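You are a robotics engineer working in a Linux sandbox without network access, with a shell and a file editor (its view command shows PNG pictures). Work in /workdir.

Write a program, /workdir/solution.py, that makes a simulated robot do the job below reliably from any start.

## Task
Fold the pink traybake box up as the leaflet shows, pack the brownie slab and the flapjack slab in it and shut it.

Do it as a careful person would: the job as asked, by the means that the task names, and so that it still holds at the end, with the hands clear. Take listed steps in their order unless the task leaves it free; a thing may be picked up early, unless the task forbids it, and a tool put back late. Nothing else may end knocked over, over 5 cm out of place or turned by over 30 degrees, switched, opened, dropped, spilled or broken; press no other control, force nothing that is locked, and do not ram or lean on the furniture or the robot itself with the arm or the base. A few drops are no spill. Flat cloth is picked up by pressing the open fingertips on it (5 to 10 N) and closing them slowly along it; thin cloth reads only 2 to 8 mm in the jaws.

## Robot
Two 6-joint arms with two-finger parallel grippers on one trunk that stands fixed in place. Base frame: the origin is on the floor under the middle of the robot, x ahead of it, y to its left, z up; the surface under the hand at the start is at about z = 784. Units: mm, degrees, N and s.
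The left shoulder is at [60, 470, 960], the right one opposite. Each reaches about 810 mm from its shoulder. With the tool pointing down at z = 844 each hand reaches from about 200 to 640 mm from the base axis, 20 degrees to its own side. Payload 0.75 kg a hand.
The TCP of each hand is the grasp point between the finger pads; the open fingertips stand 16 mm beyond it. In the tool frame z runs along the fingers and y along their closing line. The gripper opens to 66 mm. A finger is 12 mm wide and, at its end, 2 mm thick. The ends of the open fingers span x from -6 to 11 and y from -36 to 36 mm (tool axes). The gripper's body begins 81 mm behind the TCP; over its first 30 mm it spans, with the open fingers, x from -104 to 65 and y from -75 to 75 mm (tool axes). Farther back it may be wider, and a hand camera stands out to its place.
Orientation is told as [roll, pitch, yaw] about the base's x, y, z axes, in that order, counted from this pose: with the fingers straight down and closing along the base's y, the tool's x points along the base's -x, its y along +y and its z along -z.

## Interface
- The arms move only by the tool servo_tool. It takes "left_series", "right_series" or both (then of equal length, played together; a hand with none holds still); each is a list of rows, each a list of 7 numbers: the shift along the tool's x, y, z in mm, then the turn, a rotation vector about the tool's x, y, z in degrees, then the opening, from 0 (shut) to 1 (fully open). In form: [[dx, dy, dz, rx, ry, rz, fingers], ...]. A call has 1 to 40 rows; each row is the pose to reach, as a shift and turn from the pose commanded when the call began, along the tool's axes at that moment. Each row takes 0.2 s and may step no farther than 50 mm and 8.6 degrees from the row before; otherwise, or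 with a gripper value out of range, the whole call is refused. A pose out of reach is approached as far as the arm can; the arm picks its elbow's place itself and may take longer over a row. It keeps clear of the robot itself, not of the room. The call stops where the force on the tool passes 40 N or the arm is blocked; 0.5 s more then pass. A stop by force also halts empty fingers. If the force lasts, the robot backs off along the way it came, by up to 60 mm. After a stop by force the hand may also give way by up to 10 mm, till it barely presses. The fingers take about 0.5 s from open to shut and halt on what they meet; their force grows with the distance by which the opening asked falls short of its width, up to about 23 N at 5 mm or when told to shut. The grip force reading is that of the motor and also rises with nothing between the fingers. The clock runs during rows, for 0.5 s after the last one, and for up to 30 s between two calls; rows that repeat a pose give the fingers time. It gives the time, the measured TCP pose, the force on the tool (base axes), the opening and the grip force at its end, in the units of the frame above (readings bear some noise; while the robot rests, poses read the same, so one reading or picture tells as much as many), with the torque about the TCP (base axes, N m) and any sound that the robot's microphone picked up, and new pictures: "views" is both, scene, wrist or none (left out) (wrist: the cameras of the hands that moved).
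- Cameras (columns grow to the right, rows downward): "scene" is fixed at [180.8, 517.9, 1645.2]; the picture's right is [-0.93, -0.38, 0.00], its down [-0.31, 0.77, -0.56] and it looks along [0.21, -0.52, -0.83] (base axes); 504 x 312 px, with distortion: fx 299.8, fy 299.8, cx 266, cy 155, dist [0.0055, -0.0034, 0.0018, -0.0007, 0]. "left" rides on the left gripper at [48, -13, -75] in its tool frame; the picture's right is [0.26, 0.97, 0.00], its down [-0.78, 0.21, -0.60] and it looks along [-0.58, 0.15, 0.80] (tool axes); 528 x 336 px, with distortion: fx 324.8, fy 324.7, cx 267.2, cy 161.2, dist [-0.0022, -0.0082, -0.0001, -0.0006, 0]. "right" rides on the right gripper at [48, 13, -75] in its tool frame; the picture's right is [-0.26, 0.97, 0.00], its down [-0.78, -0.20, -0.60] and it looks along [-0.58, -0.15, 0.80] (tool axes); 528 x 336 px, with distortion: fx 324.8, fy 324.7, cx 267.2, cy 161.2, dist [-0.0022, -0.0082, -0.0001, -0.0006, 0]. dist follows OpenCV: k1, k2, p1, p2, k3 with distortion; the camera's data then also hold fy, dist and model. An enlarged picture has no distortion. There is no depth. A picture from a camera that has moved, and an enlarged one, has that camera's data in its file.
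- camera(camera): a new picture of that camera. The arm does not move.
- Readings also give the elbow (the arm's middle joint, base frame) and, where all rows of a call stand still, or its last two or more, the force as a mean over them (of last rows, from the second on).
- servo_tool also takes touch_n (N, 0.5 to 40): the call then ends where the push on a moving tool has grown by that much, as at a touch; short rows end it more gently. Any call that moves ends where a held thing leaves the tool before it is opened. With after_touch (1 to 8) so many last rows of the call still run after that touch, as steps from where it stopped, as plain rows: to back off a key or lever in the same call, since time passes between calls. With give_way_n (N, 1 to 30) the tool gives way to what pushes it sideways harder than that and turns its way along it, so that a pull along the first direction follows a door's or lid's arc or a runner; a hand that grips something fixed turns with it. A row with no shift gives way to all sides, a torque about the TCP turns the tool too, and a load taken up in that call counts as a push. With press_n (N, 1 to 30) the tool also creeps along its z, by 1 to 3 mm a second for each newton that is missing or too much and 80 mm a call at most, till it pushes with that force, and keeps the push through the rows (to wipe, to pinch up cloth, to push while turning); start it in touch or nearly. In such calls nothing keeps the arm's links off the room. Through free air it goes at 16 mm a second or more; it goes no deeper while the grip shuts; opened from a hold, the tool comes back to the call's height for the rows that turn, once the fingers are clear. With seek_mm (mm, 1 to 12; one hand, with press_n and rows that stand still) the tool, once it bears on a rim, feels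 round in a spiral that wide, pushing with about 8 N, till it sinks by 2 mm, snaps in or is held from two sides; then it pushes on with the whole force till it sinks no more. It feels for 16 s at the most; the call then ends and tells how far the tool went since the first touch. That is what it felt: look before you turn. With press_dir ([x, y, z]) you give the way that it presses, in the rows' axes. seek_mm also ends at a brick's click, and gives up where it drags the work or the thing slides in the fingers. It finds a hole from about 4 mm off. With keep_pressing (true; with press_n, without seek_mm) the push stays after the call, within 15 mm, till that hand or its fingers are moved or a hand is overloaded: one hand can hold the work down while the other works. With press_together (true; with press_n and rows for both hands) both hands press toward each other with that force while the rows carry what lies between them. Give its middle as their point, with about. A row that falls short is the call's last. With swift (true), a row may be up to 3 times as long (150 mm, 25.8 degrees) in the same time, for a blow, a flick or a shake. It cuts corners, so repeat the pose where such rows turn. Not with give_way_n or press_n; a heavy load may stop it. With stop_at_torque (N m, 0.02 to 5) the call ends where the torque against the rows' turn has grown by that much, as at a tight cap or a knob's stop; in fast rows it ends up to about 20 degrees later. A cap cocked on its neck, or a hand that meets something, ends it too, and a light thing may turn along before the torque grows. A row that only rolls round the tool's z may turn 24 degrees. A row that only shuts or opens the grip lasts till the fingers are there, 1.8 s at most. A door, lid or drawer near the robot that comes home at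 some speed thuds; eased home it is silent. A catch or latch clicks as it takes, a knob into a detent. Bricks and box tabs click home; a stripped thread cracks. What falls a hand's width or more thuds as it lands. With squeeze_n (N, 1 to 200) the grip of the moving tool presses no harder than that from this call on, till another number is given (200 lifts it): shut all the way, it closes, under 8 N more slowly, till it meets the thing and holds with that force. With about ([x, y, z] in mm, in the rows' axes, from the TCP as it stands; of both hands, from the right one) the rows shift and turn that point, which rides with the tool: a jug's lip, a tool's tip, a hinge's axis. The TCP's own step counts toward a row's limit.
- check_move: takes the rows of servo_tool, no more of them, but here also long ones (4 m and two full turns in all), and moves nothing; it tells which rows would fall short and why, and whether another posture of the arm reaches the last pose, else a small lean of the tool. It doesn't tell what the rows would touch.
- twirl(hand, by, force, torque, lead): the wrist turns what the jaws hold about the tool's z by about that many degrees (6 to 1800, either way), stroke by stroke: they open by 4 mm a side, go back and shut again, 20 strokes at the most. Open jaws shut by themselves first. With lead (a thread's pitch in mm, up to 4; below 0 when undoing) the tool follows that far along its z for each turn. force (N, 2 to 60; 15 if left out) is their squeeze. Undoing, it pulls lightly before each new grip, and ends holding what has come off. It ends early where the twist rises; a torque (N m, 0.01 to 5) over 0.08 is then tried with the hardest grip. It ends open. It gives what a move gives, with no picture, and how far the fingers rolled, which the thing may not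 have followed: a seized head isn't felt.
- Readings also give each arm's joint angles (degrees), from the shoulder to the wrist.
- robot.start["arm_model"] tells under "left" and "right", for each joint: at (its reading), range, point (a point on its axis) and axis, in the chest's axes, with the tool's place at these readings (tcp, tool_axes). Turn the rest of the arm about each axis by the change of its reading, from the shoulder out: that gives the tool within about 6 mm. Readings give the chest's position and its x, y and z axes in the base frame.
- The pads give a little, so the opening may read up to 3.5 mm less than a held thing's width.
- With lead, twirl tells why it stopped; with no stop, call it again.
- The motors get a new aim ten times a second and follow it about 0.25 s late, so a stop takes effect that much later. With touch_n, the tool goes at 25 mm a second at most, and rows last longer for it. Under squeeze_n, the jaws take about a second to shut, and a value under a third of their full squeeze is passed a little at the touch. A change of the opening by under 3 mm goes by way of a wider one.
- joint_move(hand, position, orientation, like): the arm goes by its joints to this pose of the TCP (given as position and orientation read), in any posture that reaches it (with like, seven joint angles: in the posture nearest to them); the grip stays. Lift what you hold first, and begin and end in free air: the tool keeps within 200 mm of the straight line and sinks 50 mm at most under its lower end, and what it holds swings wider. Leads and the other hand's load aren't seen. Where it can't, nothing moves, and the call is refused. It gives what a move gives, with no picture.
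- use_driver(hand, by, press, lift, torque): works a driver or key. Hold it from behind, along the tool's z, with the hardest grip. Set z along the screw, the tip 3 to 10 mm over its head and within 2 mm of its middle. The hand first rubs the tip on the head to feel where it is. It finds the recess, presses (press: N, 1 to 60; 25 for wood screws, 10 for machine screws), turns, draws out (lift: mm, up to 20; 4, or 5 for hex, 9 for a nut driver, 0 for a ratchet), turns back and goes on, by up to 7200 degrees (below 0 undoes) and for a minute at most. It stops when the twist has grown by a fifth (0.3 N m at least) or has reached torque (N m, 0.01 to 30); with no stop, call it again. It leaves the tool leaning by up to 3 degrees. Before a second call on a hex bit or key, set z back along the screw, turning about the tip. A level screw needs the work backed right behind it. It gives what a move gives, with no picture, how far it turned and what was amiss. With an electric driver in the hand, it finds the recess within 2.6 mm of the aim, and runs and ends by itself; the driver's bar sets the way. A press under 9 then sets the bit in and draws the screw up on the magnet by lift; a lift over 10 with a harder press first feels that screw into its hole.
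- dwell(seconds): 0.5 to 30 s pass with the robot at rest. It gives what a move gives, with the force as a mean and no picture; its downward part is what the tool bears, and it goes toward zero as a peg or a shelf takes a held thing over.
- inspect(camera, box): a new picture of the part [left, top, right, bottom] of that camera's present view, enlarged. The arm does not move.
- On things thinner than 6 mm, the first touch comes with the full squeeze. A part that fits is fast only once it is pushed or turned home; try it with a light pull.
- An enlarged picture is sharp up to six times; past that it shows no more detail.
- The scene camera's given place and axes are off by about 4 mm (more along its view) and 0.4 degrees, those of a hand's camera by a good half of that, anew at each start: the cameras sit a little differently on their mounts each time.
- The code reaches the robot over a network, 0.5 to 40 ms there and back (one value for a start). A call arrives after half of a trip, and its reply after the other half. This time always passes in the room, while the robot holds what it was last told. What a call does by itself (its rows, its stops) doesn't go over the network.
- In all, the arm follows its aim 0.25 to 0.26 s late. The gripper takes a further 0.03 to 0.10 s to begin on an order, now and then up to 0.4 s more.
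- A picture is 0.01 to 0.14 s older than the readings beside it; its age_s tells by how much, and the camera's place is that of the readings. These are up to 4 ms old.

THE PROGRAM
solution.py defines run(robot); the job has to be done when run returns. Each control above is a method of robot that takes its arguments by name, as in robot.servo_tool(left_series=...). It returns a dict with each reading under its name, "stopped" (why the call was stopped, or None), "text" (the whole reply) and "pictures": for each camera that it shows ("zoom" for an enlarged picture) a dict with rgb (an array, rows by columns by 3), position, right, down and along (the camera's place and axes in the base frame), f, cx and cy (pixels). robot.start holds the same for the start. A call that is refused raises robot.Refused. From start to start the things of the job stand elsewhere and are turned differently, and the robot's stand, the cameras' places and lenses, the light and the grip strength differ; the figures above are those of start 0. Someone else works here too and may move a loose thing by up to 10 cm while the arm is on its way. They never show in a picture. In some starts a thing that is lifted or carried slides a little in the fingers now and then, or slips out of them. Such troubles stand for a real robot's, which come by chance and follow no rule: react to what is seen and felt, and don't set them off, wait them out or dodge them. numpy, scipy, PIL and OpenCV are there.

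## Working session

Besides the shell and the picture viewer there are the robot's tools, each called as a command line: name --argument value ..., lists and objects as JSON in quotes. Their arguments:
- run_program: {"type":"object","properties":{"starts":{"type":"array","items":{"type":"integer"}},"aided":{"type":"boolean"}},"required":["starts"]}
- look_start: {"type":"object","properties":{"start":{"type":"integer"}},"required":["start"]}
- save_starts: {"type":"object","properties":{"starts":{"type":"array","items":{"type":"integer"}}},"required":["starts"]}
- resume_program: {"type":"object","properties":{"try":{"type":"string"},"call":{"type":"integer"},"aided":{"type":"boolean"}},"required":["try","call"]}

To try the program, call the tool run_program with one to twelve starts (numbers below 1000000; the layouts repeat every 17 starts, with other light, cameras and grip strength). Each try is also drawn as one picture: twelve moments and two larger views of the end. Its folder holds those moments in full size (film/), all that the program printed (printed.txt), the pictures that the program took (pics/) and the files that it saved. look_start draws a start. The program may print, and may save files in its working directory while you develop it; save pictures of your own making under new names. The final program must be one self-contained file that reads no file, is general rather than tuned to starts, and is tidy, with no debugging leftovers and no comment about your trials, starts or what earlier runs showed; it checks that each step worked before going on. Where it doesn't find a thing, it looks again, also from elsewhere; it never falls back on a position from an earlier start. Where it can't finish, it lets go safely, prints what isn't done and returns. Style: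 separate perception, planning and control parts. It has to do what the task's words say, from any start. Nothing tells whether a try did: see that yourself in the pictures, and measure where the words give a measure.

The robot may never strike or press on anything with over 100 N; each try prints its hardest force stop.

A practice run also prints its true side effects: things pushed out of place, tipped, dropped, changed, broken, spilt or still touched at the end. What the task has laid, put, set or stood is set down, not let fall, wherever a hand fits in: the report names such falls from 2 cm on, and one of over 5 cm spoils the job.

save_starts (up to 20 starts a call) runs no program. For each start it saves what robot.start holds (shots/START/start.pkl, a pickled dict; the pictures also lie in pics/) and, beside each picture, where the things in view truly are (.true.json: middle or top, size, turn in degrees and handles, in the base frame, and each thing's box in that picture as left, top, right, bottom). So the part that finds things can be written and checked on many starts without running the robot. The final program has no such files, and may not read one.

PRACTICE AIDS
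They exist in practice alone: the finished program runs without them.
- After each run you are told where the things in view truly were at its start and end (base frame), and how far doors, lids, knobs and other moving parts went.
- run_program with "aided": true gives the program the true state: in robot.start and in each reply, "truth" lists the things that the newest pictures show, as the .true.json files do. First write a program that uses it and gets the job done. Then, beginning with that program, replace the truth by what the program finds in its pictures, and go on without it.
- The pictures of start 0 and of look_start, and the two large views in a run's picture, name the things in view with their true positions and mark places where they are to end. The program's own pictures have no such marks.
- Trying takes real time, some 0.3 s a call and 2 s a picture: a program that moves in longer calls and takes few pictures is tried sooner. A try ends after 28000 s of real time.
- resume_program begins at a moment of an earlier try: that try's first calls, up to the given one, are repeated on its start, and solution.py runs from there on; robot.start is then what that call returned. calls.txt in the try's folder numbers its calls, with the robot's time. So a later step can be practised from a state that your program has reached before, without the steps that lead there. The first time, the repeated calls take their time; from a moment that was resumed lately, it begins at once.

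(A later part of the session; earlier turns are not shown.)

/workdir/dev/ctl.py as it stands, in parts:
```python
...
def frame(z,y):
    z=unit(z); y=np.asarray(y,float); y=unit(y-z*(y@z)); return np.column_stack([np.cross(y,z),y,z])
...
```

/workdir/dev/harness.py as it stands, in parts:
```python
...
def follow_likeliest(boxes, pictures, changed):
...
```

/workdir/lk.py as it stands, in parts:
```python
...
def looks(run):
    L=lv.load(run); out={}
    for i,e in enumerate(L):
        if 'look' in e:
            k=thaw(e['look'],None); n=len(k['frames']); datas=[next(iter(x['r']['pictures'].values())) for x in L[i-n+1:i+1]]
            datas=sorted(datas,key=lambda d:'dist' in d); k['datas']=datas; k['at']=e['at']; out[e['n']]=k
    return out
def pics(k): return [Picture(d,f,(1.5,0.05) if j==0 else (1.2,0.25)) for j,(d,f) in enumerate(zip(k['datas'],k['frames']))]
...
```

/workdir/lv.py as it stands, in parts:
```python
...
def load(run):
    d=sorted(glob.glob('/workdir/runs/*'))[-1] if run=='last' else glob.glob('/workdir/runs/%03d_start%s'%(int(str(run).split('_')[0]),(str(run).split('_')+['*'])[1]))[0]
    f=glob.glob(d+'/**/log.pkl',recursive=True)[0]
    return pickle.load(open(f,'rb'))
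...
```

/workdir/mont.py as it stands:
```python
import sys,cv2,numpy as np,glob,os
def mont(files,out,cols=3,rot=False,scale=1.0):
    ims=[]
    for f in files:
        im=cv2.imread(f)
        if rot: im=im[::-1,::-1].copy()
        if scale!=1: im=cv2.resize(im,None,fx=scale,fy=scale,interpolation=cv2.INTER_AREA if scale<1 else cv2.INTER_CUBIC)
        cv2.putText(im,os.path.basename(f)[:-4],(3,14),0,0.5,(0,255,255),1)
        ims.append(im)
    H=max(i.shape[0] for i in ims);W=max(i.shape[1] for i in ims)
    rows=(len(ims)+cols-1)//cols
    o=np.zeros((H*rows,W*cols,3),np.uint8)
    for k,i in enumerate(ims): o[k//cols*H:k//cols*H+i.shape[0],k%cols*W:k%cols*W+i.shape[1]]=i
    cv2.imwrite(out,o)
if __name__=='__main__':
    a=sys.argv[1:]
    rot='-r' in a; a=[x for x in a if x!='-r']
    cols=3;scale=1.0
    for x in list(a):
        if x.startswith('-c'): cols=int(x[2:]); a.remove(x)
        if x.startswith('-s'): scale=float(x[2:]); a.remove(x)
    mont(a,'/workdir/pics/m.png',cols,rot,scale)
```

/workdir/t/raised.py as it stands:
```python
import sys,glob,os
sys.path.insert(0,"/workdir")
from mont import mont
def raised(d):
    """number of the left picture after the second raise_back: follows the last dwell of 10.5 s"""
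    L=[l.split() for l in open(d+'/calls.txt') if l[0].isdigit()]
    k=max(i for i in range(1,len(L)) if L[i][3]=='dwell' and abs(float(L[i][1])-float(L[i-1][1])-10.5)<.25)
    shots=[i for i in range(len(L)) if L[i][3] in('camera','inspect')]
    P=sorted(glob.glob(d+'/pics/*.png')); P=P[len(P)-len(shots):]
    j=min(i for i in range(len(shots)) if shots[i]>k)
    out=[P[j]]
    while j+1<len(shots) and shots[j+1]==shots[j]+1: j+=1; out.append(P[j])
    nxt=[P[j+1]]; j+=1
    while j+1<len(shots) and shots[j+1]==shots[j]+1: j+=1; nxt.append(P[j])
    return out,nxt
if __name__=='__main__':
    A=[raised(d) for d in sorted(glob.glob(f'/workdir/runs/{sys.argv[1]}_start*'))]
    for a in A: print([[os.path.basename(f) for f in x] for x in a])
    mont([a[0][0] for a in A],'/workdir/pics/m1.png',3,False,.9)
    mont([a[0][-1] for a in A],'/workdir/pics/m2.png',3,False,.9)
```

View /workdir/pics/m1.png

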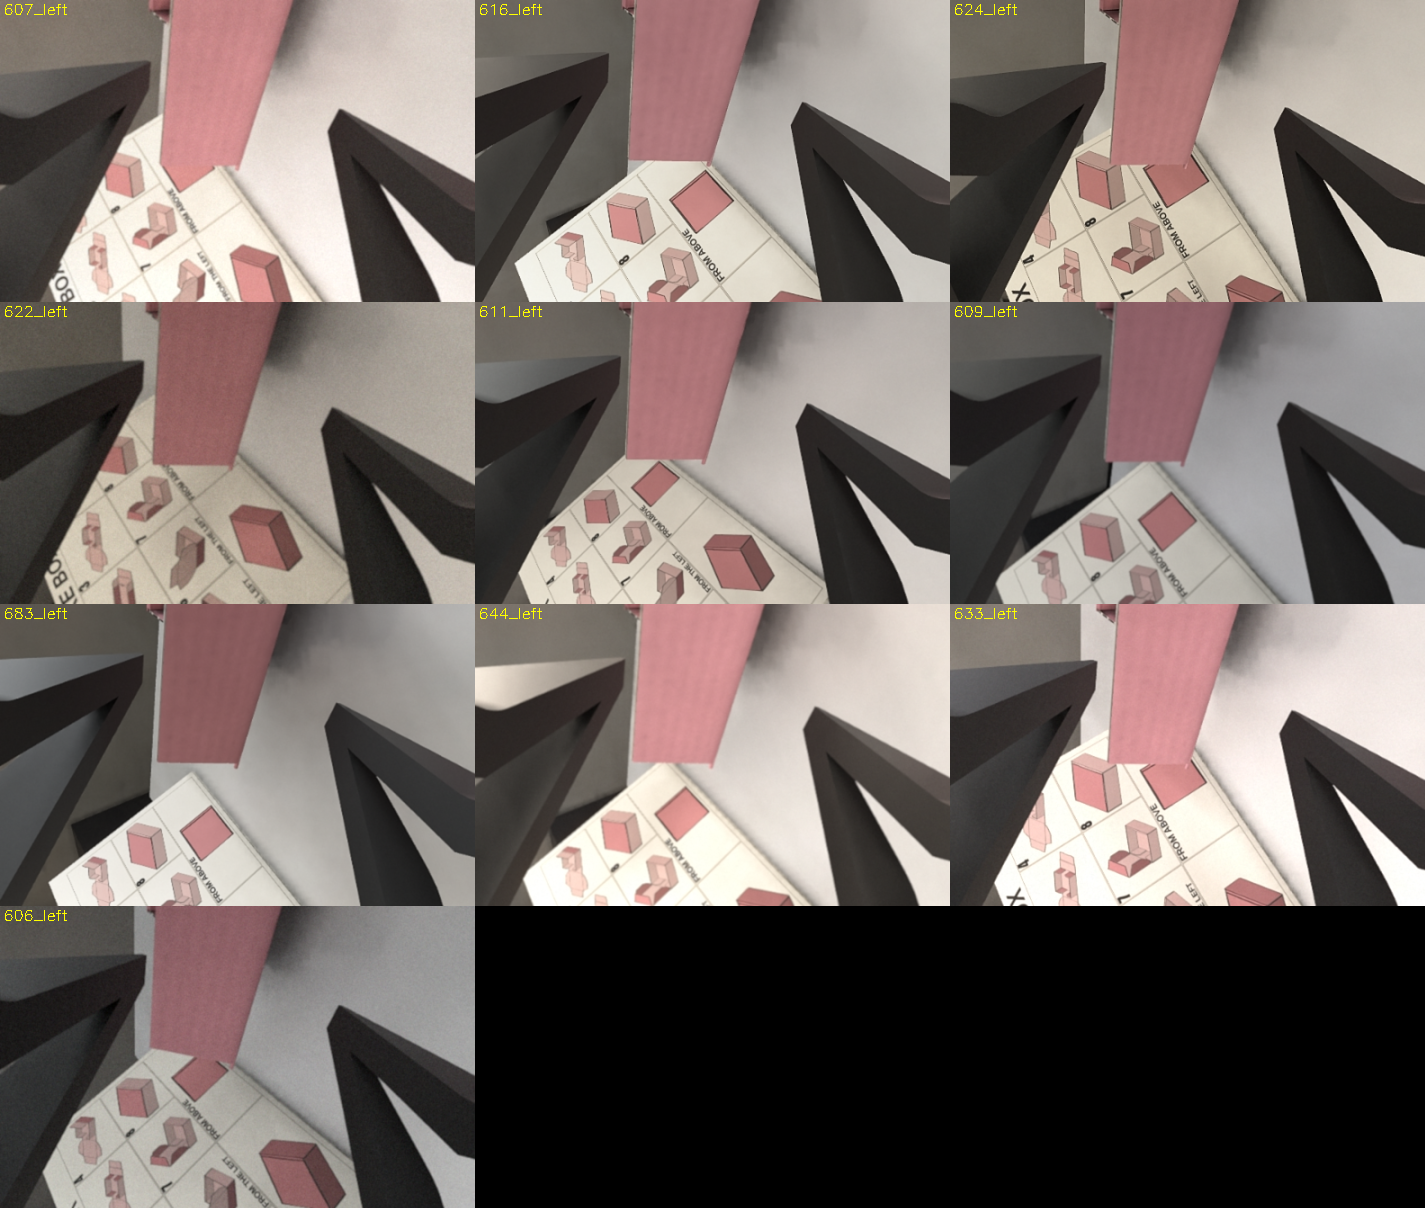

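View /workdir/pics/m2.png

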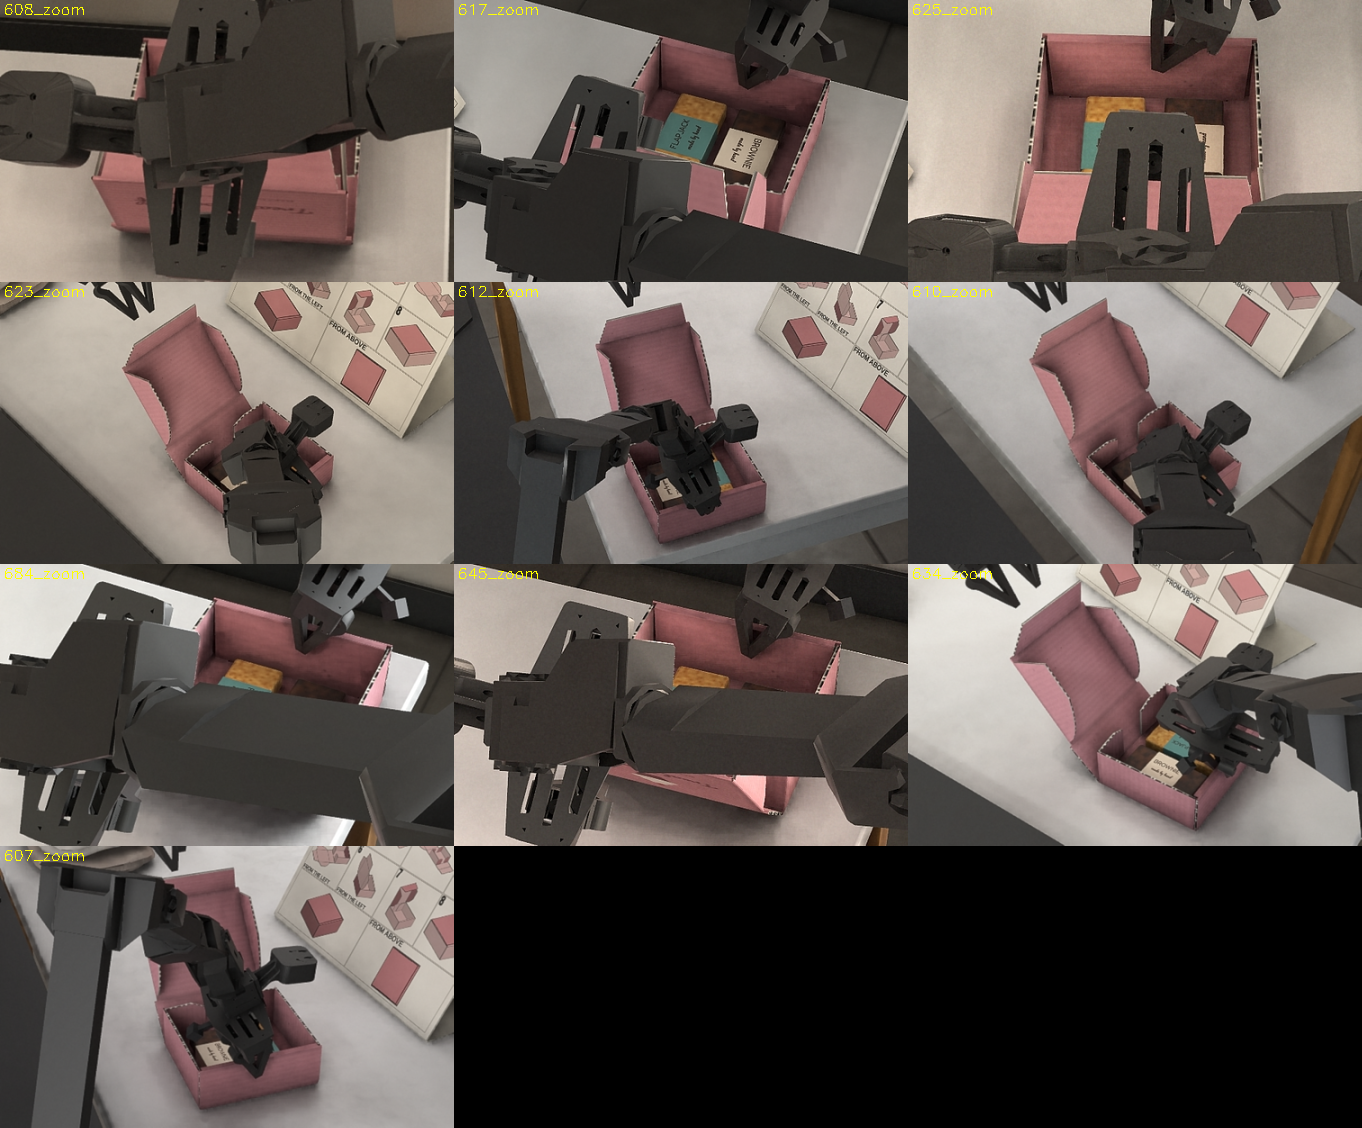

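```bash
cd /workdir; cat > t/raised2.py <<'EOF'
import sys,glob,os,json
sys.path.insert(0,"/workdir"); sys.path.insert(0,"/workdir/t")
from raised import raised
for d in sorted(glob.glob('/workdir/runs/07[89]_start*')):
    L=[l.split() for l in open(d+'/calls.txt') if l[0].isdigit()]
    k=max(i for i in range(1,len(L)) if L[i][3]=='dwell' and abs(float(L[i][1])-float(L[i-1][1])-10.5)<.25)
    a,b=raised(d)
    print(d[-9:],' '.join('%s%.1f'%(L[i][3][0] if L[i][3][0]!='s' else '',float(L[i][1])-float(L[i-1][1])) for i in range(k+1,k+22)),json.load(open(a[0][:-3]+'json'))['position'],json.load(open(b[0][:-3]+'json'))['position'])
EOF
python3 t/raised2.py; for f in runs/075*/out.txt runs/074*/out.txt; do echo $f; grep -B4 -A8 '== shut' $f | cut -c1-150; done | head -90
```

```text
_start166 3.2 c0.0 i0.1 3.3 0.8 1.7 2.8 1.9 1.3 1.9 2.1 3.2 6.1 1.1 c0.0 i0.1 3.0 3.6 2.6 2.0 1.7 [357.5, 249.3, 1044.4] [355.2, 42.7, 937.4]
_start167 3.1 c0.1 i0.0 2.8 0.7 1.8 2.5 2.2 1.3 1.7 2.1 3.2 6.0 1.1 c0.0 i0.1 2.8 2.8 2.6 2.0 1.7 [359.2, 254.9, 1047.7] [361.1, 51.8, 937.2]
_start168 3.2 c0.0 i0.1 2.9 0.7 1.7 2.6 2.2 1.4 1.8 2.2 3.3 6.1 1.1 c0.1 i0.1 3.0 3.6 2.6 2.0 1.8 [353.9, 245.2, 1044.3] [351.4, 40.2, 936.9]
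_start169 3.2 c0.1 i0.0 3.6 0.8 1.8 2.7 2.0 1.3 1.8 2.2 3.2 5.6 1.2 c0.0 c0.1 i0.1 3.7 2.8 2.6 2.0 [338.1, 241.3, 1035.5] [344.6, 37.8, 930.3]
_start170 3.2 c0.0 i0.0 3.6 0.7 1.7 3.0 1.7 1.4 1.7 2.2 3.1 5.6 1.1 c0.0 i0.1 3.1 3.4 2.6 1.9 1.7 [354.8, 247.5, 1048.6] [357.5, 44.0, 937.9]
_start171 3.1 c0.0 i0.1 4.8 0.7 1.7 2.6 2.1 1.4 1.7 2.2 3.1 5.8 1.1 c0.0 i0.0 3.1 3.4 2.6 2.0 1.7 [347.8, 244.9, 1037.5] [344.1, 40.9, 928.4]
_start172 3.1 c0.1 i0.0 3.9 0.8 1.7 2.6 2.1 1.3 1.8 2.2 3.1 5.9 1.2 c0.0 i0.1 3.1 3.4 2.6 2.0 1.7 [348.3, 249.6, 1047.0] [351.4, 51.1, 939.6]
_start173 3.2 c0.0 i0.1 2.8 0.7 1.8 2.8 2.0 1.3 1.8 2.1 3.2 5.5 1.1 c0.0 i0.1 3.2 3.5 2.6 2.0 1.7 [348.3, 244.3, 1045.3] [349.9, 41.2, 935.7]
_start174 3.2 c0.0 i0.1 2.9 0.7 1.7 2.6 2.1 1.3 1.8 2.1 3.2 5.9 1.1 c0.0 i0.1 3.1 2.9 2.6 2.0 1.7 [343.3, 236.2, 1044.4] [343.6, 30.1, 936.2]
_start175 3.1 c0.1 i0.0 3.1 0.7 1.8 2.7 2.0 1.3 1.8 2.1 3.3 6.0 1.1 c0.1 i0.1 3.8 3.5 2.6 2.2 1.8 [349.4, 253.5, 1050.5] [350.2, 52.1, 936.5]
_start176 3.2 c0.0 i0.1 5.4 0.7 1.8 2.4 2.3 1.4 1.8 2.1 3.2 6.0 1.2 c0.0 i0.1 3.3 3.5 2.7 2.0 1.7 [349.0, 244.0, 1040.0] [345.3, 43.1, 932.0]
_start177 3.2 c0.0 i0.0 4.3 0.7 1.7 2.4 2.3 1.3 1.8 2.1 3.1 6.1 1.2 c0.0 c0.0 i0.1 4.0 3.5 2.6 1.9 [350.0, 245.6, 1054.3] [350.8, 43.0, 942.1]
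_start178 3.1 c0.1 i0.0 3.0 0.7 1.7 2.6 2.1 1.3 1.8 2.1 3.1 6.2 1.2 c0.0 i0.0 3.2 3.5 2.5 2.0 1.7 [352.7, 244.5, 1050.9] [358.1, 41.3, 937.6]
_start179 3.1 c0.1 i0.0 3.2 0.7 1.7 2.6 2.1 1.3 1.7 2.2 3.2 5.8 1.1 c0.0 i0.0 3.2 3.4 2.6 1.9 1.8 [342.6, 238.0, 1037.5] [342.8, 37.8, 930.7]
_start180 3.1 c0.1 i0.0 2.9 0.7 1.7 2.6 2.1 1.3 1.8 2.1 3.1 5.8 1.2 c0.0 i0.0 2.9 3.5 2.6 1.9 1.9 [337.0, 241.3, 1039.1] [341.8, 43.8, 929.7]
_start181 3.1 c0.0 i0.0 2.9 0.7 1.7 2.8 1.9 1.3 1.7 2.2 3.1 5.8 1.1 c0.0 c0.1 i0.0 3.2 3.5 2.5 2.0 [342.0, 238.3, 1044.4] [347.3, 35.1, 934.8]
_start182 3.2 c0.0 i0.0 3.5 0.7 1.8 2.7 2.0 1.3 1.7 2.2 3.2 6.0 1.1 c0.0 i0.1 3.1 3.2 2.6 2.0 1.7 [340.2, 243.6, 1043.2] [345.2, 39.5, 931.3]
_start183 3.2 c0.0 i0.1 3.3 0.7 1.8 2.7 2.0 1.3 1.7 2.2 3.1 6.1 1.1 c0.0 i0.1 3.0 3.4 2.7 1.9 1.9 [348.4, 240.0, 1044.8] [352.9, 32.7, 936.5]
art274906 3.1 c0.0 i0.1 4.9 0.7 1.5 1.6 1.9 1.1 0.9 0.7 1.6 3.5 3.8 c0.0 i0.0 6.2 2.0 1.3 2.9 1.8 [339.6, 245.5, 1038.8] [256.1, -13.6, 1127.9]
tart50321 3.1 c0.0 i0.1 2.9 0.7 1.9 2.6 2.2 1.3 1.7 2.2 3.1 5.7 1.1 c0.0 i0.1 2.8 3.5 2.6 1.9 1.8 [344.2, 245.8, 1039.0] [345.8, 45.4, 928.9]
art618453 3.1 c0.1 i0.0 3.1 0.7 1.7 2.6 2.3 1.3 1.8 2.1 3.2 6.0 1.1 c0.1 i0.0 2.9 3.5 2.6 1.9 1.8 [339.9, 251.4, 1041.0] [342.4, 50.0, 930.3]
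art903778 3.2 c0.0 i0.1 5.7 0.7 1.7 2.4 2.3 1.3 1.6 2.6 4.2 1.1 c0.0 c0.1 i0.0 4.8 5.3 2.6 1.9 1.7 [353.0, 247.1, 1054.8] [380.5, 74.9, 940.7]
runs/075_start85/out.txt
  549 peek (404 -36 0.8) BW=33 L=11 FL=52
  552 lift_lid BW=7? L=6 FL=55
  559 peek (404 -36 0.7) BW=90 L=23
  562 raise_ba BW=42?(-6~1) L=8(+8~1) FL=55
== shut 562 t1085
  575 lower_li BW=90 L=59 FL=55 NBE=90(-4~0) FBE=90(-4~4)
  582 peek (404 -39 0.2) BW=88 L=94
  590 peek (404 -39 0.2) FL=86
  592 press_li FL=86(+4~10)
== back_off 592 t1149
== end 593 t1154
runs/075_start86/out.txt
  555 peek (402 -36 0.5) BW=33 L=10 FL=53
  558 lift_lid BW=7? L=6(+3~1) FL=54
  565 peek (402 -36 0.5) BW=90 L=22
  568 raise_ba BW=42? L=8 FL=54
== shut 568 t1100
  581 lower_li BW=90 L=60 FL=54 NBE=90(-4~0) FBE=90(-3~4)
  588 peek (401 -37 -0.3) BW=88 L=94 FL=85
  596 peek (401 -37 -0.3) 
  598 press_li FL=85(+5~10) FBE=90(-6~1)
== back_off 598 t1166
== end 599 t1171
runs/075_start87/out.txt
  547 peek (401 -37 -0.1) BW=34 L=10 FL=53
  550 lift_lid BW=7 L=6 FL=54
  557 peek (401 -38 -0.1) BW=90 L=22 NBE=90 FBE=90
  560 raise_ba BW=42 L=8 FL=54 NBE=86 FBE=87
== shut 560 t1089
  574 lower_li BW=90 L=60 FL=54(+4~1) NBE=90 FBE=90
  581 peek (401 -38 -0.0) BW=88 L=94 FL=85
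  589 peek (401 -38 -0.0) 
  591 press_li FL=85(+5~10)
== back_off 591 t1154
== end 592 t1160
runs/075_start88/out.txt
  534 peek (403 -36 0.4) BW=33 L=10 FL=52
  537 lift_lid BW=7?(+3~2) L=6(-4~3) FL=54
  544 peek (402 -36 0.4) BW=90 L=23
  547 raise_ba BW=42? L=8(+3~1) FL=54
== shut 547 t1069
  560 lower_li BW=90 L=60 FL=54 NBE=90(-4~1) FBE=90(-3~4)
  567 peek (402 -37 0.2) BW=88 L=94 FL=86
  575 peek (402 -37 0.2) 
  577 press_li L=94(-10~0) FL=86(-12~0)
  587 lower_li FL=86(-12~10)
  594 peek (406 -36 -1.9) 
  602 peek (406 -36 -2.0) 
  604 press_li (405 -36 -2.1) L=95(-11~0) FL=85(-11~0)
runs/075_start89/out.txt
  533 peek (400 -35 0.1) BW=33 L=10 FL=53
  536 lift_lid BW=7? L=6(+3~2) FL=55
  543 peek (400 -35 0.2) BW=90 L=23 NBE=90
  546 raise_ba BW=42? L=8(+3~1) FL=55 NBE=86
== shut 546 t1062
  559 lower_li BW=90 L=61 FL=55 NBE=90(-5~0) FBE=90(-4~4)
  566 peek (400 -36 -0.8) BW=88 L=94 FL=86
  574 peek (400 -36 -0.8) 
  576 press_li FL=86(-25~1)
== back_off 576 t1126
== end 577 t1131
runs/075_start90/out.txt
  576 peek (401 -38 0.0) BW=32 L=11 FL=53
  579 lift_lid BW=7? L=6 FL=54
  586 peek (400 -38 0.2) BW=90 L=22
  589 raise_ba BW=42? L=8 FL=54
== shut 589 t1126
  602 lower_li BW=90 L=60 FL=54 NBE=90 FBE=90
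  609 peek (401 -38 0.1) BW=88 L=94 FL=86
  617 peek (401 -38 0.1) 
  619 press_li FL=86(+4~10)
== back_off 619 t1192
== end 620 t1197
runs/075_start96/out.txt
  564 peek (402 -40 -0.2) BW=33 L=11 FL=52
  567 lift_lid BW=7? L=6 FL=54
  574 peek (402 -41 -0.3) BW=90 L=22
  577 raise_ba BW=42? L=8(-3~2) FL=54
== shut 577 t1118
  590 lower_li BW=90 L=60 FL=54(+3~2) FBE=90
  597 peek (402 -41 -0.5) BW=88 L=94 FL=85
  605 peek (402 -41 -0.5) 
  607 press_li FL=85(+5~10)
== back_off 607 t1183
== end 608 t1189
runs/075_start98/out.txt
  542 peek (399 -36 1.6) BW=35 L=9 FL=52
  545 lift_lid BW=7? FL=54
  552 peek (399 -36 1.5) BW=90 L=22 NBE=90
```

```bash
cd /workdir; cat > t/lookstat.py <<'EOF'
import sys; sys.path.insert(0,"/workdir")
from lk import *
import os
from multiprocessing import Pool
def one(d):
    run='%d_%s'%(int(os.path.basename(d)[:3]),d.split('start')[-1]); o=[]
    try: K=looks(run)
    except Exception as e: return []
    for n,k in K.items():
        P=pics(k); r=follow_likeliest(k.get('boxes',[k['box']]),P,k['changed'])
        o.append((k['at'],run,n,len(P),r and int(r.matched.sum()),r and int(r.shown.sum()),r and np.sqrt(np.diag(r.covariance)[:3]),r and np.linalg.norm(r.box.frame.p-k['box'].frame.p)))
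    return o
ds=[d for d in sorted(glob.glob('/workdir/runs/07[45]_start*')) if os.path.exists(d+'/log.pkl')]
with Pool(4) as p: R=sum(p.map(one,ds),[])
import pickle; pickle.dump(R,open('/tmp/lookstat.pkl','wb'))
for at in dict.fromkeys(r[0] for r in R):
    S=[r for r in R if r[0]==at]; G=[r for r in S if r[4]]
    print('%-62s n%3d fail%d matched min%4d med%4d ratio min%.2f med%.2f moved max%.0f'%(at[-62:],len(S),len(S)-len(G),min(r[4] for r in G),np.median([r[4] for r in G]),min(r[4]/r[5] for r in G),np.median([r[4]/r[5] for r in G]),max(r[7] for r in G)))
EOF
nproc; time OMP_NUM_THREADS=1 python3 t/lookstat.py; grep -h 'lower_li' runs/0[5-7]*/out.txt | cut -c1-100 | grep -v 'BW=90' | head; grep -n -A6 '^def vantage\|^def clear_height\|^def off_place' src/c_planning.py; grep -n '^BACK\|^SPRUNG\|^LOCKED\|^FRONT\|^WALL_GRIP' src/*.py
```

```text
2
raise_back/start_crease/pinch                                  n  6 fail0 matched min 283 med 317 ratio min0.82 med0.86 moved max4
raise_back/lift_back/grip_wall                                 n  1 fail0 matched min 312 med 312 ratio min0.91 med0.91 moved max0
raise_back/lift_back                                           n  2 fail0 matched min 352 med 422 ratio min0.90 med0.91 moved max2
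pack/pack_slab/set_down                                        n 38 fail0 matched min 331 med 413 ratio min0.89 med0.94 moved max6
bring_to/drag/grip_wall                                        n  9 fail0 matched min 343 med 374 ratio min0.88 med0.94 moved max2
fold_lid_panels/bring_to/drag                                  n  9 fail0 matched min 149 med 255 ratio min0.90 med0.92 moved max5
fold/lay_lid_flat/hold                                         n  9 fail0 matched min 250 med 310 ratio min0.89 med0.91 moved max4
fold_lid_panels/fold/lay_lid_flat                              n  9 fail0 matched min 248 med 287 ratio min0.91 med0.95 moved max4
fold_lid_panels/fold/check_crease                              n 27 fail0 matched min 180 med 334 ratio min0.80 med0.92 moved max2
raise_lid                                                      n  2 fail0 matched min 199 med 313 ratio min0.94 med0.95 moved max4
raise_lid/grip_wall                                            n  1 fail0 matched min 455 med 455 ratio min0.92 med0.92 moved max1
shut/lower_lid                                                 n 11 fail0 matched min 147 med 217 ratio min0.82 med0.93 moved max3
shut/press_lid                                                 n 11 fail0 matched min 357 med 403 ratio min0.82 med0.94 moved max5
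bring_to/drag/hold                                             n 19 fail0 matched min 266 med 371 ratio min0.77 med0.84 moved max2
square_up/bring_to/drag                                        n 10 fail0 matched min 170 med 282 ratio min0.70 med0.82 moved max17
start_creases/start_crease/pinch                               n 48 fail0 matched min 196 med 334 ratio min0.71 med0.81 moved max2
fold_sides/fold/hold                                           n  8 fail0 matched min 455 med 501 ratio min0.76 med0.81 moved max2
fold_sides/fold/check_crease                                   n 16 fail0 matched min 287 med 373 ratio min0.85 med0.90 moved max6
fold_ears/fold/check_crease                                    n 32 fail0 matched min 403 med 492 ratio min0.89 med0.92 moved max2
fold_ears/fold/hold                                            n 16 fail0 matched min 500 med 590 ratio min0.89 med0.93 moved max2
right_sides                                                    n  8 fail0 matched min 458 med 524 ratio min0.91 med0.92 moved max2
raise_front/hold                                               n  8 fail0 matched min 292 med 367 ratio min0.91 med0.94 moved max1
raise_front                                                    n  8 fail0 matched min 286 med 360 ratio min0.89 med0.94 moved max2
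lock_front/bring_to/drag                                       n 11 fail0 matched min 207 med 264 ratio min0.85 med0.91 moved max31
lock_tabs/roll_front/hold                                      n  8 fail0 matched min 282 med 354 ratio min0.88 med0.91 moved max2
lock_front/lock_tabs/look_at_front                             n 16 fail0 matched min 293 med 351 ratio min0.90 med0.93 moved max2
start_lid_creases/start_crease/pinch                           n 48 fail0 matched min 176 med 340 ratio min0.88 med0.93 moved max3
raise_back/grip_wall                                           n 16 fail0 matched min 207 med 287 ratio min0.88 med0.93 moved max2
raise_back/square_back_ears                                    n 16 fail0 matched min 359 med 414 ratio min0.87 med0.92 moved max2
raise_back                                                     n 16 fail0 matched min  67 med 320 ratio min0.86 med0.93 moved max3
raise_back/lift_lid                                            n  8 fail0 matched min 233 med 298 ratio min0.91 med0.93 moved max2
pack                                                           n  2 fail0 matched min 483 med 489 ratio min0.90 med0.90 moved max0
  587 lower_li FL=86(-12~10)
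  614 lower_li FL=86(-11~10)
95:def clear_height(angles, y_from, y_to):
96-    """How high a hand has to be to pass over the box, and the slabs, between two places."""
97-    corners = box_corners(angles)
98-    near = np.abs(corners[:, 1] - (y_from + y_to) / 2) < abs(y_to - y_from) / 2 + 110
99-    return corners[near, 2].max(initial=40) + 24
100-
101-
102:def vantage(y, height=150):
103-    """From here a hand's camera looks across the box."""
104-    return Pose(vec(-100, y, height), facing(180, 4))
105-
106-
107-def overview(model, x, y):
108-    """The pose in the base frame from which the right hand's camera looks down on a spot of the table."""
--
159:def off_place(frame, goal):
160-    """How far the box is from where the hands work best; up to 1 is good."""
161-    return np.abs(np.r_[(frame.p - goal.p)[:2] / (10, 14), wrap(frame.yaw - goal.yaw) / 4]).max()
162-
163-
164-def work_place(y_range, front, slabs):
165-    """The place nearest to the right arm at which the box, reaching `front` mm that way, keeps clear of the slabs."""
src/a_geometry.py:146:FRONT = ("front wall", "wall top", "inner wall")
src/a_geometry.py:147:BACK = ("back wall", "lid", "flap")
src/a_geometry.py:148:LOCKED = dict.fromkeys([*FRONT, *(f"{side} {part}" for side in SIDES for part in ("side", "front ear"))], 90.0)
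src/a_geometry.py:149:SPRUNG_OPEN = dict(zip(FRONT, (52, 45, 60)))  # where the rolled front comes to rest if its tabs haven't caught
src/c_planning.py:143:WALL_GRIP = Pose(vec(-4, -73, 34), facing(180, -20), 0.0)
real	2m48.825s
user	5m17.106s
sys	0m0.736s
```

```bash
cd /workdir; cat dev/harness.py; cat dev/x5.py; cat mk.py; cat ed.py
```

```text
# ---------------- dev harness ----------------
from scipy.optimize import least_squares
import pickle, base64, zlib, sys, traceback
np.set_printoptions(precision=1, suppress=True, linewidth=200)
LOG = []; CKPT = {}
def hand_distance(points, gap): return np.min([finger_distance(points, gap, side) for side in (1, -1)] + [s.distance(points) for s in PALM], 0)
def freeze(x):
    if isinstance(x, Proxy): return ('@robot',)
    if isinstance(x, tuple) and hasattr(x, '_fields'): return ('@nt', type(x).__name__, [freeze(v) for v in x])
    if isinstance(x, dict): return {k: freeze(v) for k, v in x.items() if k not in ('pictures', 'truth')}
    if isinstance(x, list): return [freeze(v) for v in x]
    if type(x).__name__ in globals() and hasattr(x, '__dict__'): return ('@ob', type(x).__name__, freeze(x.__dict__))
    return x
def thaw(x, robot):
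    if isinstance(x, tuple) and x and isinstance(x[0], str):
        if x[0] == '@robot': return robot
        if x[0] == '@nt': return globals()[x[1]](*[thaw(v, robot) for v in x[2]])
        if x[0] == '@ob':
            o = object.__new__(globals()[x[1]]); o.__dict__.update(thaw(x[2], robot)); return o
    if isinstance(x, dict): return {k: thaw(v, robot) for k, v in x.items()}
    if isinstance(x, list): return [thaw(v, robot) for v in x]
    return x
def tname(n): return n.replace('pink traybake box ', '').replace('pink traybake box', 'base').replace('left', 'near').replace('right', 'far').replace('lid ', '')
def short(n): return ''.join(w[0] for w in n.split()).upper() if n not in ('flap', 'front wall') else n[:2].upper()
CENTRE = {'base': (0, 0), 'near front ear': (-111, -102.7), 'far front ear': (111, -102.7), 'near back ear': (-111, 102.6), 'far back ear': (111, 102.6), 'inner wall': (0, -171.8), 'wall top': (0, -139.1), 'front wall': (0, -106.2), 'near side': (-111.1, 0), 'far side': (111.1, 0), 'near wing': (-99.4, 210.7), 'far wing': (99.4, 210.7), 'back wall': (0, 106.2), 'lid': (0, 207.3), 'flap': (0, 303.5)}
def true_state(truth, old):
    T = {tname(t['name']): t for t in truth}
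    ang = {n: T[n]['now'] if n in T and 'now' in T[n] else old.get(n, 0.) for n in PANELS if n != 'base'}
    F = panel_frames(ang); ns = [n for n in CENTRE if n in T]
    if len(ns) < 3: return None, ang, T
    a = np.array([complex(*F[n].out([*CENTRE[n], 1.4])[:2]) for n in ns]); b = np.array([complex(*T[n]['centre'][:2]) for n in ns])
    r = np.sum((b - b.mean()) * np.conj(a - a.mean())); r /= abs(r); c = b.mean() - r * a.mean()
    x = [c.real, c.imag, np.degrees(np.angle(r))]
    miss = [n for n in ang if n not in T and any(PANELS[m].parent == n or PANELS.get(PANELS[m].parent or 'base').parent == n for m in ns)]
    if miss:
        def res(v):
            F = panel_frames({**ang, **dict(zip(miss, v[3:]))}); B = Frame.on_table(*v[:3])
            return np.r_[np.concatenate([B.out(F[n].out([*CENTRE[n], 1.4])) - T[n]['centre'] for n in ns]), 0.01 * (v[3:] - [ang[n] for n in miss])]
        x = least_squares(res, x + [ang[n] for n in miss]).x; ang.update(zip(miss, x[3:]))
    return Frame.on_table(*x[:3]), ang, T
def pose_text(f): return '(%.0f %.0f %.1f)' % (*f.p[:2], f.yaw)
class Proxy:
    def __init__(s, robot, n): s._r = robot; s.n = n; s.start = robot.start; s.Refused = robot.Refused; s.job = None; s.tag = ''; s.truth = {}
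    def __getattr__(s, name):
        def call(**kw):
            r = getattr(s._r, name)(**kw); s.n += 1
            if name not in ('camera', 'inspect'): s.truth = {}
            s.truth.update({t['name']: t for t in r.get('truth') or [] if r.get('pictures')})
            LOG.append({'n': s.n, 'tag': s.tag, 'call': name, 'kw': kw, 'r': dict(r), 'at': where()})
            if r.get('heard'): print('  SOUND', s.n, r['heard'])
            if r.get('stopped') or 'out of reach' in r.get('text', ''): print('  STOP', s.n, where(), [l[:110] for l in r['text'].split('\n') if 'reach' in l or 'stopped' in l])
            return r
        return call
def where(): return '/'.join([f.name for f in traceback.extract_stack() if f.name in vars(Job) or f.name in ('stroke', 'hold', 'grip_wall', 'hover', 'rise', 'back_off', 'settle')][-3:])
def truth_now(job):
    tr = list(job.rig.robot.truth.values())
    if not tr: return None, None, {}
    box, ang, T = true_state(tr, job.__dict__.setdefault('true_angles', {})); job.true_angles = ang
    return box and job.__dict__.get('gauge', Frame(np.zeros(3), np.eye(3))).times(box), ang, T
def peek(job):
    old = dict(job.__dict__.get('true_angles', {})); job.eyes.scene(job.frame.out(box_corners(job.angles))); box, ang, T = truth_now(job)
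    if box: print('  %d peek %s %s' % (job.rig.robot.n, pose_text(box), ' '.join('%s=%.0f' % (short(n), a) for n, a in ang.items() if abs(a - old.get(n, 0)) > 1)))
_follow = follow; _likeliest = follow_likeliest; JOB = []
def follow_likeliest(boxes, pictures, changed):
    frames = [p.frame for p in pictures]; r = _likeliest(boxes, pictures, changed); box = boxes[-1]
    if not JOB or 'find_blank' in where(): return r
    job = JOB[0]; old = dict(job.__dict__.get('true_angles', {})); tb, ang, T = truth_now(job); n = job.rig.robot.n
    LOG[-1]['look'] = freeze(dict(box=box, boxes=boxes, frames=frames, changed=changed, true=(tb and Box(tb, ang)), got=r and r.box))
    if not r: print('  %d LOST' % n); return Fit(Box(tb, {c: ang[c] if c in T else box.angles[c] for c in CREASES}), 0, 0, 0) if USE_TRUTH and tb else r
    f, a = r.box; sd = dict(zip(CREASES, np.sqrt(np.diag(r.covariance))[3:])); o = ''
    if tb:
        e = np.r_[(f.p - tb.p)[:2], wrap(f.yaw - tb.yaw)]
        if np.abs(e * (1, 1, 2)).max() > 2.5: o += ' ERR%s' % e
        for c in CREASES:
            if c in changed[-1:] or abs(ang[c] - old.get(c, 0)) > 3 or (abs(a[c] - ang[c]) > 5 and c not in job.fixed and c in T and (c in changed or abs(a[c] - box.angles[c]) > 2)):
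                o += ' %s=%.0f%s' % (short(c), ang[c], '' if c in T else '?') + ('(%+.0f~%.0f)' % (a[c] - ang[c], sd[c]) if abs(a[c] - ang[c]) > 2.5 and c not in job.fixed else '')
    else: o += ''.join(' %s=%.0f~%.0f' % (short(c), a[c], sd[c]) for c in CREASES if c in changed or abs(a[c] - box.angles[c]) > 4)
    if r.matched.sum() < 0.65 * r.shown.sum(): o += ' poor%d/%d' % (r.matched.sum(), r.shown.sum())
    if off_place(f, job.__dict__.get('told', Frame.on_table(0, 0, 0))) > 0.5: o = ' ' + pose_text(f) + o; job.told = f
    if o: print('  %d %s%s' % (n, where().split('/')[-1][:8], o))
    if USE_TRUTH and tb: r = r._replace(box=Box(f if np.abs(e * (1, 1, 2)).max() < 4 else tb, {c: ang[c] if c in T and abs(ang[c] - a[c]) > 4 else a[c] for c in CREASES}))
    return r
_calibrate = calibrate
def calibrate(views, blanks, models):
    m, b, v = _calibrate(views, blanks, models)
    if JOB:
        job = JOB[0]; job.__dict__.pop('gauge', None); tb = truth_now(job)[0]
        if tb: job.gauge = b[-1].frame.times(tb.inverse())
        print('  cal %d+%d/%d' % (*[sum(x.hand == h for x in v) for h in HANDS], len(views)), pose_text(b[-1].frame), tb and np.r_[(b[-1].frame.p - tb.p)[:2], b[-1].frame.yaw - tb.yaw])
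        LOG[-1]['cal'] = freeze(dict(models=m, blanks=b))
    return m, b, v
_follow_slab = follow_slab; _find_slab = find_slab
def follow_slab(picture, name, slab): return told_slab(picture, name, slab, _follow_slab(picture, name, slab))
def find_slab(picture, name, box): return told_slab(picture, name, box, _find_slab(picture, name, box))
def told_slab(picture, name, slab, f):
    if JOB:
        job = JOB[0]; t = job.rig.robot.truth.get(name + ' slab'); LOG[-1]['slab'] = freeze(dict(frame=picture.frame, name=name, slab=slab, got=f))
        o = 'none' if not f else pose_text(job.frame.inverse().times(f))
        if t and f:
            g = job.gauge.times(Frame(np.array(t['centre']) - 9 * EZ, about_z(t['yaw'] - 90))); e = np.r_[f.p - g.p, wrap(f.yaw - g.yaw, 180)]
            if np.abs(e).max() > 2.5 or t.get('tilt', 0) > 3: o += ' ERR%s tilt %s' % (e, t.get('tilt'))
            elif 'set_down' not in where(): return f
        print('  %d %s %s %s' % (job.rig.robot.n, where().split('/')[-1][:8], name[0], o))
    return f
_move = Rig.move
TRACE = []
def noisy_move(rig, left=None, right=None, **k):
    n = max(len(left or []), len(right or [])); job = JOB[0]
    if n > 1 and not DRY and where().split('/')[-1] in TRACE and 'swing' not in {f.name for f in traceback.extract_stack()}:
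        for i in range(n):
            _move(rig, left and [left[min(i, len(left) - 1)]], right and [right[min(i, len(right) - 1)]], **k)
            for h, p in zip(HANDS, (left, right)):
                a = rig.arms[h]
                if p: print('  %s%s e%s' % (h[0], job.frame.into(a.tips.p).round().astype(int), ((a.tips.p - a.pose.p) @ job.frame.R).round().astype(int)), end='')
            peek(job)
        return
    _move(rig, left, right, **k)
    if DRY: return
    LOG[-1]['arms'] = {h: dict(p=job.frame.into(a.tips.p), e=(a.tips.p - a.pose.p) @ job.frame.R, F=a.pose.force @ job.frame.R, w=a.width) for (h, a), p in zip(rig.arms.items(), (left, right)) if p}
    for h, a in LOG[-1]['arms'].items():
        if np.abs(a['e']).max() > VERBOSE and a['p'][2] < 140: print('  %d %s %s %s err %s w%.0f' % (rig.robot.n, where().split('/')[-1][:8], h[0], a['p'].round().astype(int), a['e'].round().astype(int), a['w']))
Rig.move = noisy_move
Job.raise_lid = Job.raise_back
USE_TRUTH = False; DRY = False; VERBOSE = 12; BLOB = None
ALL = 'survey square_up start_creases fold_sides fold_ears right_sides raise_front lock_front start_lid_creases raise_back pack fold_lid_panels raise_lid shut back_off'.split(); STEPS = ALL
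def run(robot):
    so = sys.stdout
    if not DRY: sys.stdout = open('out.txt', 'w', 1)
    try:
        if BLOB:
            n, st = pickle.loads(zlib.decompress(base64.b64decode(BLOB))); rb = Proxy(robot, n); job = thaw(st, rb); job.eyes.rig = job.rig; job.__dict__.setdefault('creased', set())
            if 'fixed' not in job.__dict__: job.fixed = LOCKED if job.__dict__.pop('locked') else {}; job.angles.update(job.fixed)
        else:
            rb = Proxy(robot, 0); job = Job(rb)
        JOB[:] = [job]
        for step in STEPS:
            name = step if isinstance(step, str) else step.__name__; rb.tag = name
            print('==', name, rb.n, 't%.0f' % job.rig.reply['clock'])
            getattr(job, step)() if isinstance(step, str) else step(job)
            if not DRY: v = job.views; job.views = []; CKPT[name] = (rb.n, freeze(job)); job.views = v
        print('== end', rb.n, 't%.0f' % job.rig.reply['clock'])
    except Exception as e:
        print('EXC', repr(e), [(f.name, f.lineno) for f in traceback.extract_tb(e.__traceback__)][1:])
        if not DRY: peek(job)
    finally:
        if not DRY: pickle.dump(LOG, open('log.pkl', 'wb')); pickle.dump(CKPT, open('ckpt.pkl', 'wb')); sys.stdout.close(); sys.stdout = so
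STEPS=ALL[ALL.index('start_lid_creases'):] if BLOB else ALL
_wait=Rig.wait
def wait(rig,s):
    _wait(rig,s)
    if s>=3 and JOB[0].locked and not DRY: peek(JOB[0])
Rig.wait=wait
"""mk.py EXP.py [RUN STEP] : build a dev solution.py (optionally resuming after STEP of RUN)"""
import sys,glob,pickle,base64,zlib,numpy as np
s=''.join(open(f).read() for f in sorted(glob.glob('/workdir/src/*.py')))+open('/workdir/dev/harness.py').read()
if len(sys.argv)>2:
    r=sys.argv[2].split('_')+['*']; d=glob.glob('/workdir/runs/%03d_start%s'%(int(r[0]),r[1]))[0]; c=pickle.load(open(d+'/ckpt.pkl','rb'))[sys.argv[3]]
    s+='BLOB=%r\n'%base64.b64encode(zlib.compress(pickle.dumps(c))); print('resume',d.split('/')[-1],'call',c[0])
open('/workdir/solution.py','w').write(s+open(sys.argv[1]).read()); compile(s,'s','exec')
def ed(f,*pairs):
    import glob
    p=glob.glob('/workdir/src/%s_*.py'%f)[0] if len(f)==1 else '/workdir/'+f
    s=open(p).read()
    for a,b in zip(pairs[::2],pairs[1::2]):
        if isinstance(a,tuple):
            i=s.index(a[0]); j=s.index(a[1],i+1) if a[1] else len(s); s=s[:i]+b+s[j:]
        else:
            assert a in s,('missing',a); s=s.replace(a,b)
    open(p,'w').write(s)
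```

```bash
cd /workdir; sed -n '/^class ArmModel/,/^def /p' src/a_geometry.py | head -90; cat runs/079_start903778/pics/686_left.json; ls runs/079_start903778/pics/*.png | head -70 | xargs -n1 basename | tr '\n' ' '
```

```text
class ArmModel:
    """Tells from the joint readings where the fingertips and the hand's camera truly are."""

    # Unknowns: joint offsets, camera shift and tilt, stand shift and tilt, flex under weight, link lengths.
    OFFSET, CAMERA_SHIFT, CAMERA_TILT = slice(0, 6), slice(6, 9), slice(9, 12)
    STAND_SHIFT, STAND_TILT, FLEX, LENGTH = slice(12, 15), slice(15, 17), slice(17, 21), slice(21, 23)
    USUAL = np.r_[np.zeros(17), 0, 0.3, 0, 0, -1.5, -0.7]
    SPREAD = np.r_[[1.5] * 3, [3] * 3, [2.3] * 3, [0.25] * 3, 4, 4, 2, 0.7, 0.7, 0.7, 0.7, 0.4, 0.4, 2, 2]

    def __init__(self, hand, errors=USUAL):
        self.hand, self.errors = hand, np.array(errors)
        s = MIRROR[hand]
        right, along = unit([-0.2559 * s, 0.9667, 0]), unit([-0.5767, -0.15266 * s, 0.8025])
        mount = Frame(vec(47.7, 12.65 * s, -74.8), np.column_stack([right, np.cross(along, right), along]))
        self.mount = Frame(errors[self.CAMERA_SHIFT] - TIP, turn(errors[self.CAMERA_TILT])).times(mount)
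        tilt = turn([*errors[self.STAND_TILT], 0])
        self.stand = Frame(SHOULDER[hand] - tilt @ SHOULDER[hand] + errors[self.STAND_SHIFT], tilt)

    def tips(self, q):
        levers = gravity_levers(chain(self.hand, q))
        load = np.r_[levers[1:3] @ (1, 0.5, 0.15, 0), levers[3:5, 2]]
        points, _, tool = chain(self.hand, q + self.errors[self.OFFSET] + np.r_[0, self.errors[self.FLEX] * load, 0])
        longer = self.errors[self.LENGTH] @ (points[2:4] - points[1:3]) / FOREARM
        return self.stand.times(Frame(tool.out(TIP) + longer, tool.R))

    def camera(self, q):
        return self.tips(q).times(self.mount)

    def readings_for(self, tips):
        """The joint readings at which the fingertips are truly at this frame."""
        aim = Frame(tips.p - tips.R @ TIP - 15 * unit(tips.p - SHOULDER[self.hand]), tips.R)
        for _ in range(4):
            got = self.tips(joints_for(self.hand, aim))
            aim = Frame(aim.p + tips.p - got.p, tips.R @ got.R.T @ aim.R)
        return joints_for(self.hand, aim)


def reachable(model, tips):
{"position": [271.4, -57.1, 1122.5], "right": [-0.2957, 0.8579, -0.4203], "down": [0.7262, 0.4876, 0.4846], "along": [0.6207, -0.162, -0.7672], "f": 324.8, "cx": 267.2, "cy": 161.2, "fy": 324.7, "dist": [-0.0022, -0.0082, -0.0001, -0.0006, 0], "model": "radial", "age_s": 0.106}000_left.png 000_right.png 000_scene.png 003_zoom.png 011_left.png 015_left.png 020_left.png 027_left.png 031_left.png 034_left.png 038_left.png 041_left.png 053_right.png 057_right.png 061_right.png 066_right.png 070_right.png 072_right.png 076_right.png 081_right.png 087_zoom.png 088_zoom.png 090_zoom.png 093_left.png 094_zoom.png 099_right.png 100_zoom.png 104_right.png 105_zoom.png 111_zoom.png 116_left.png 121_left.png 125_left.png 131_left.png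 135_left.png 138_left.png 141_left.png 145_left.png 154_right.png 157_right.png 161_right.png 163_right.png 166_right.png 172_right.png 174_right.png 177_right.png 181_zoom.png 182_zoom.png 188_left.png 189_zoom.png 198_left.png 199_zoom.png 202_left.png 203_zoom.png 212_left.png 213_zoom.png 217_left.png 218_zoom.png 228_left.png 229_zoom.png 235_left.png 236_right.png 237_zoom.png 250_left.png 251_zoom.png 260_left.png 261_zoom.png 272_left.png 273_zoom.png 285_left.png 
```

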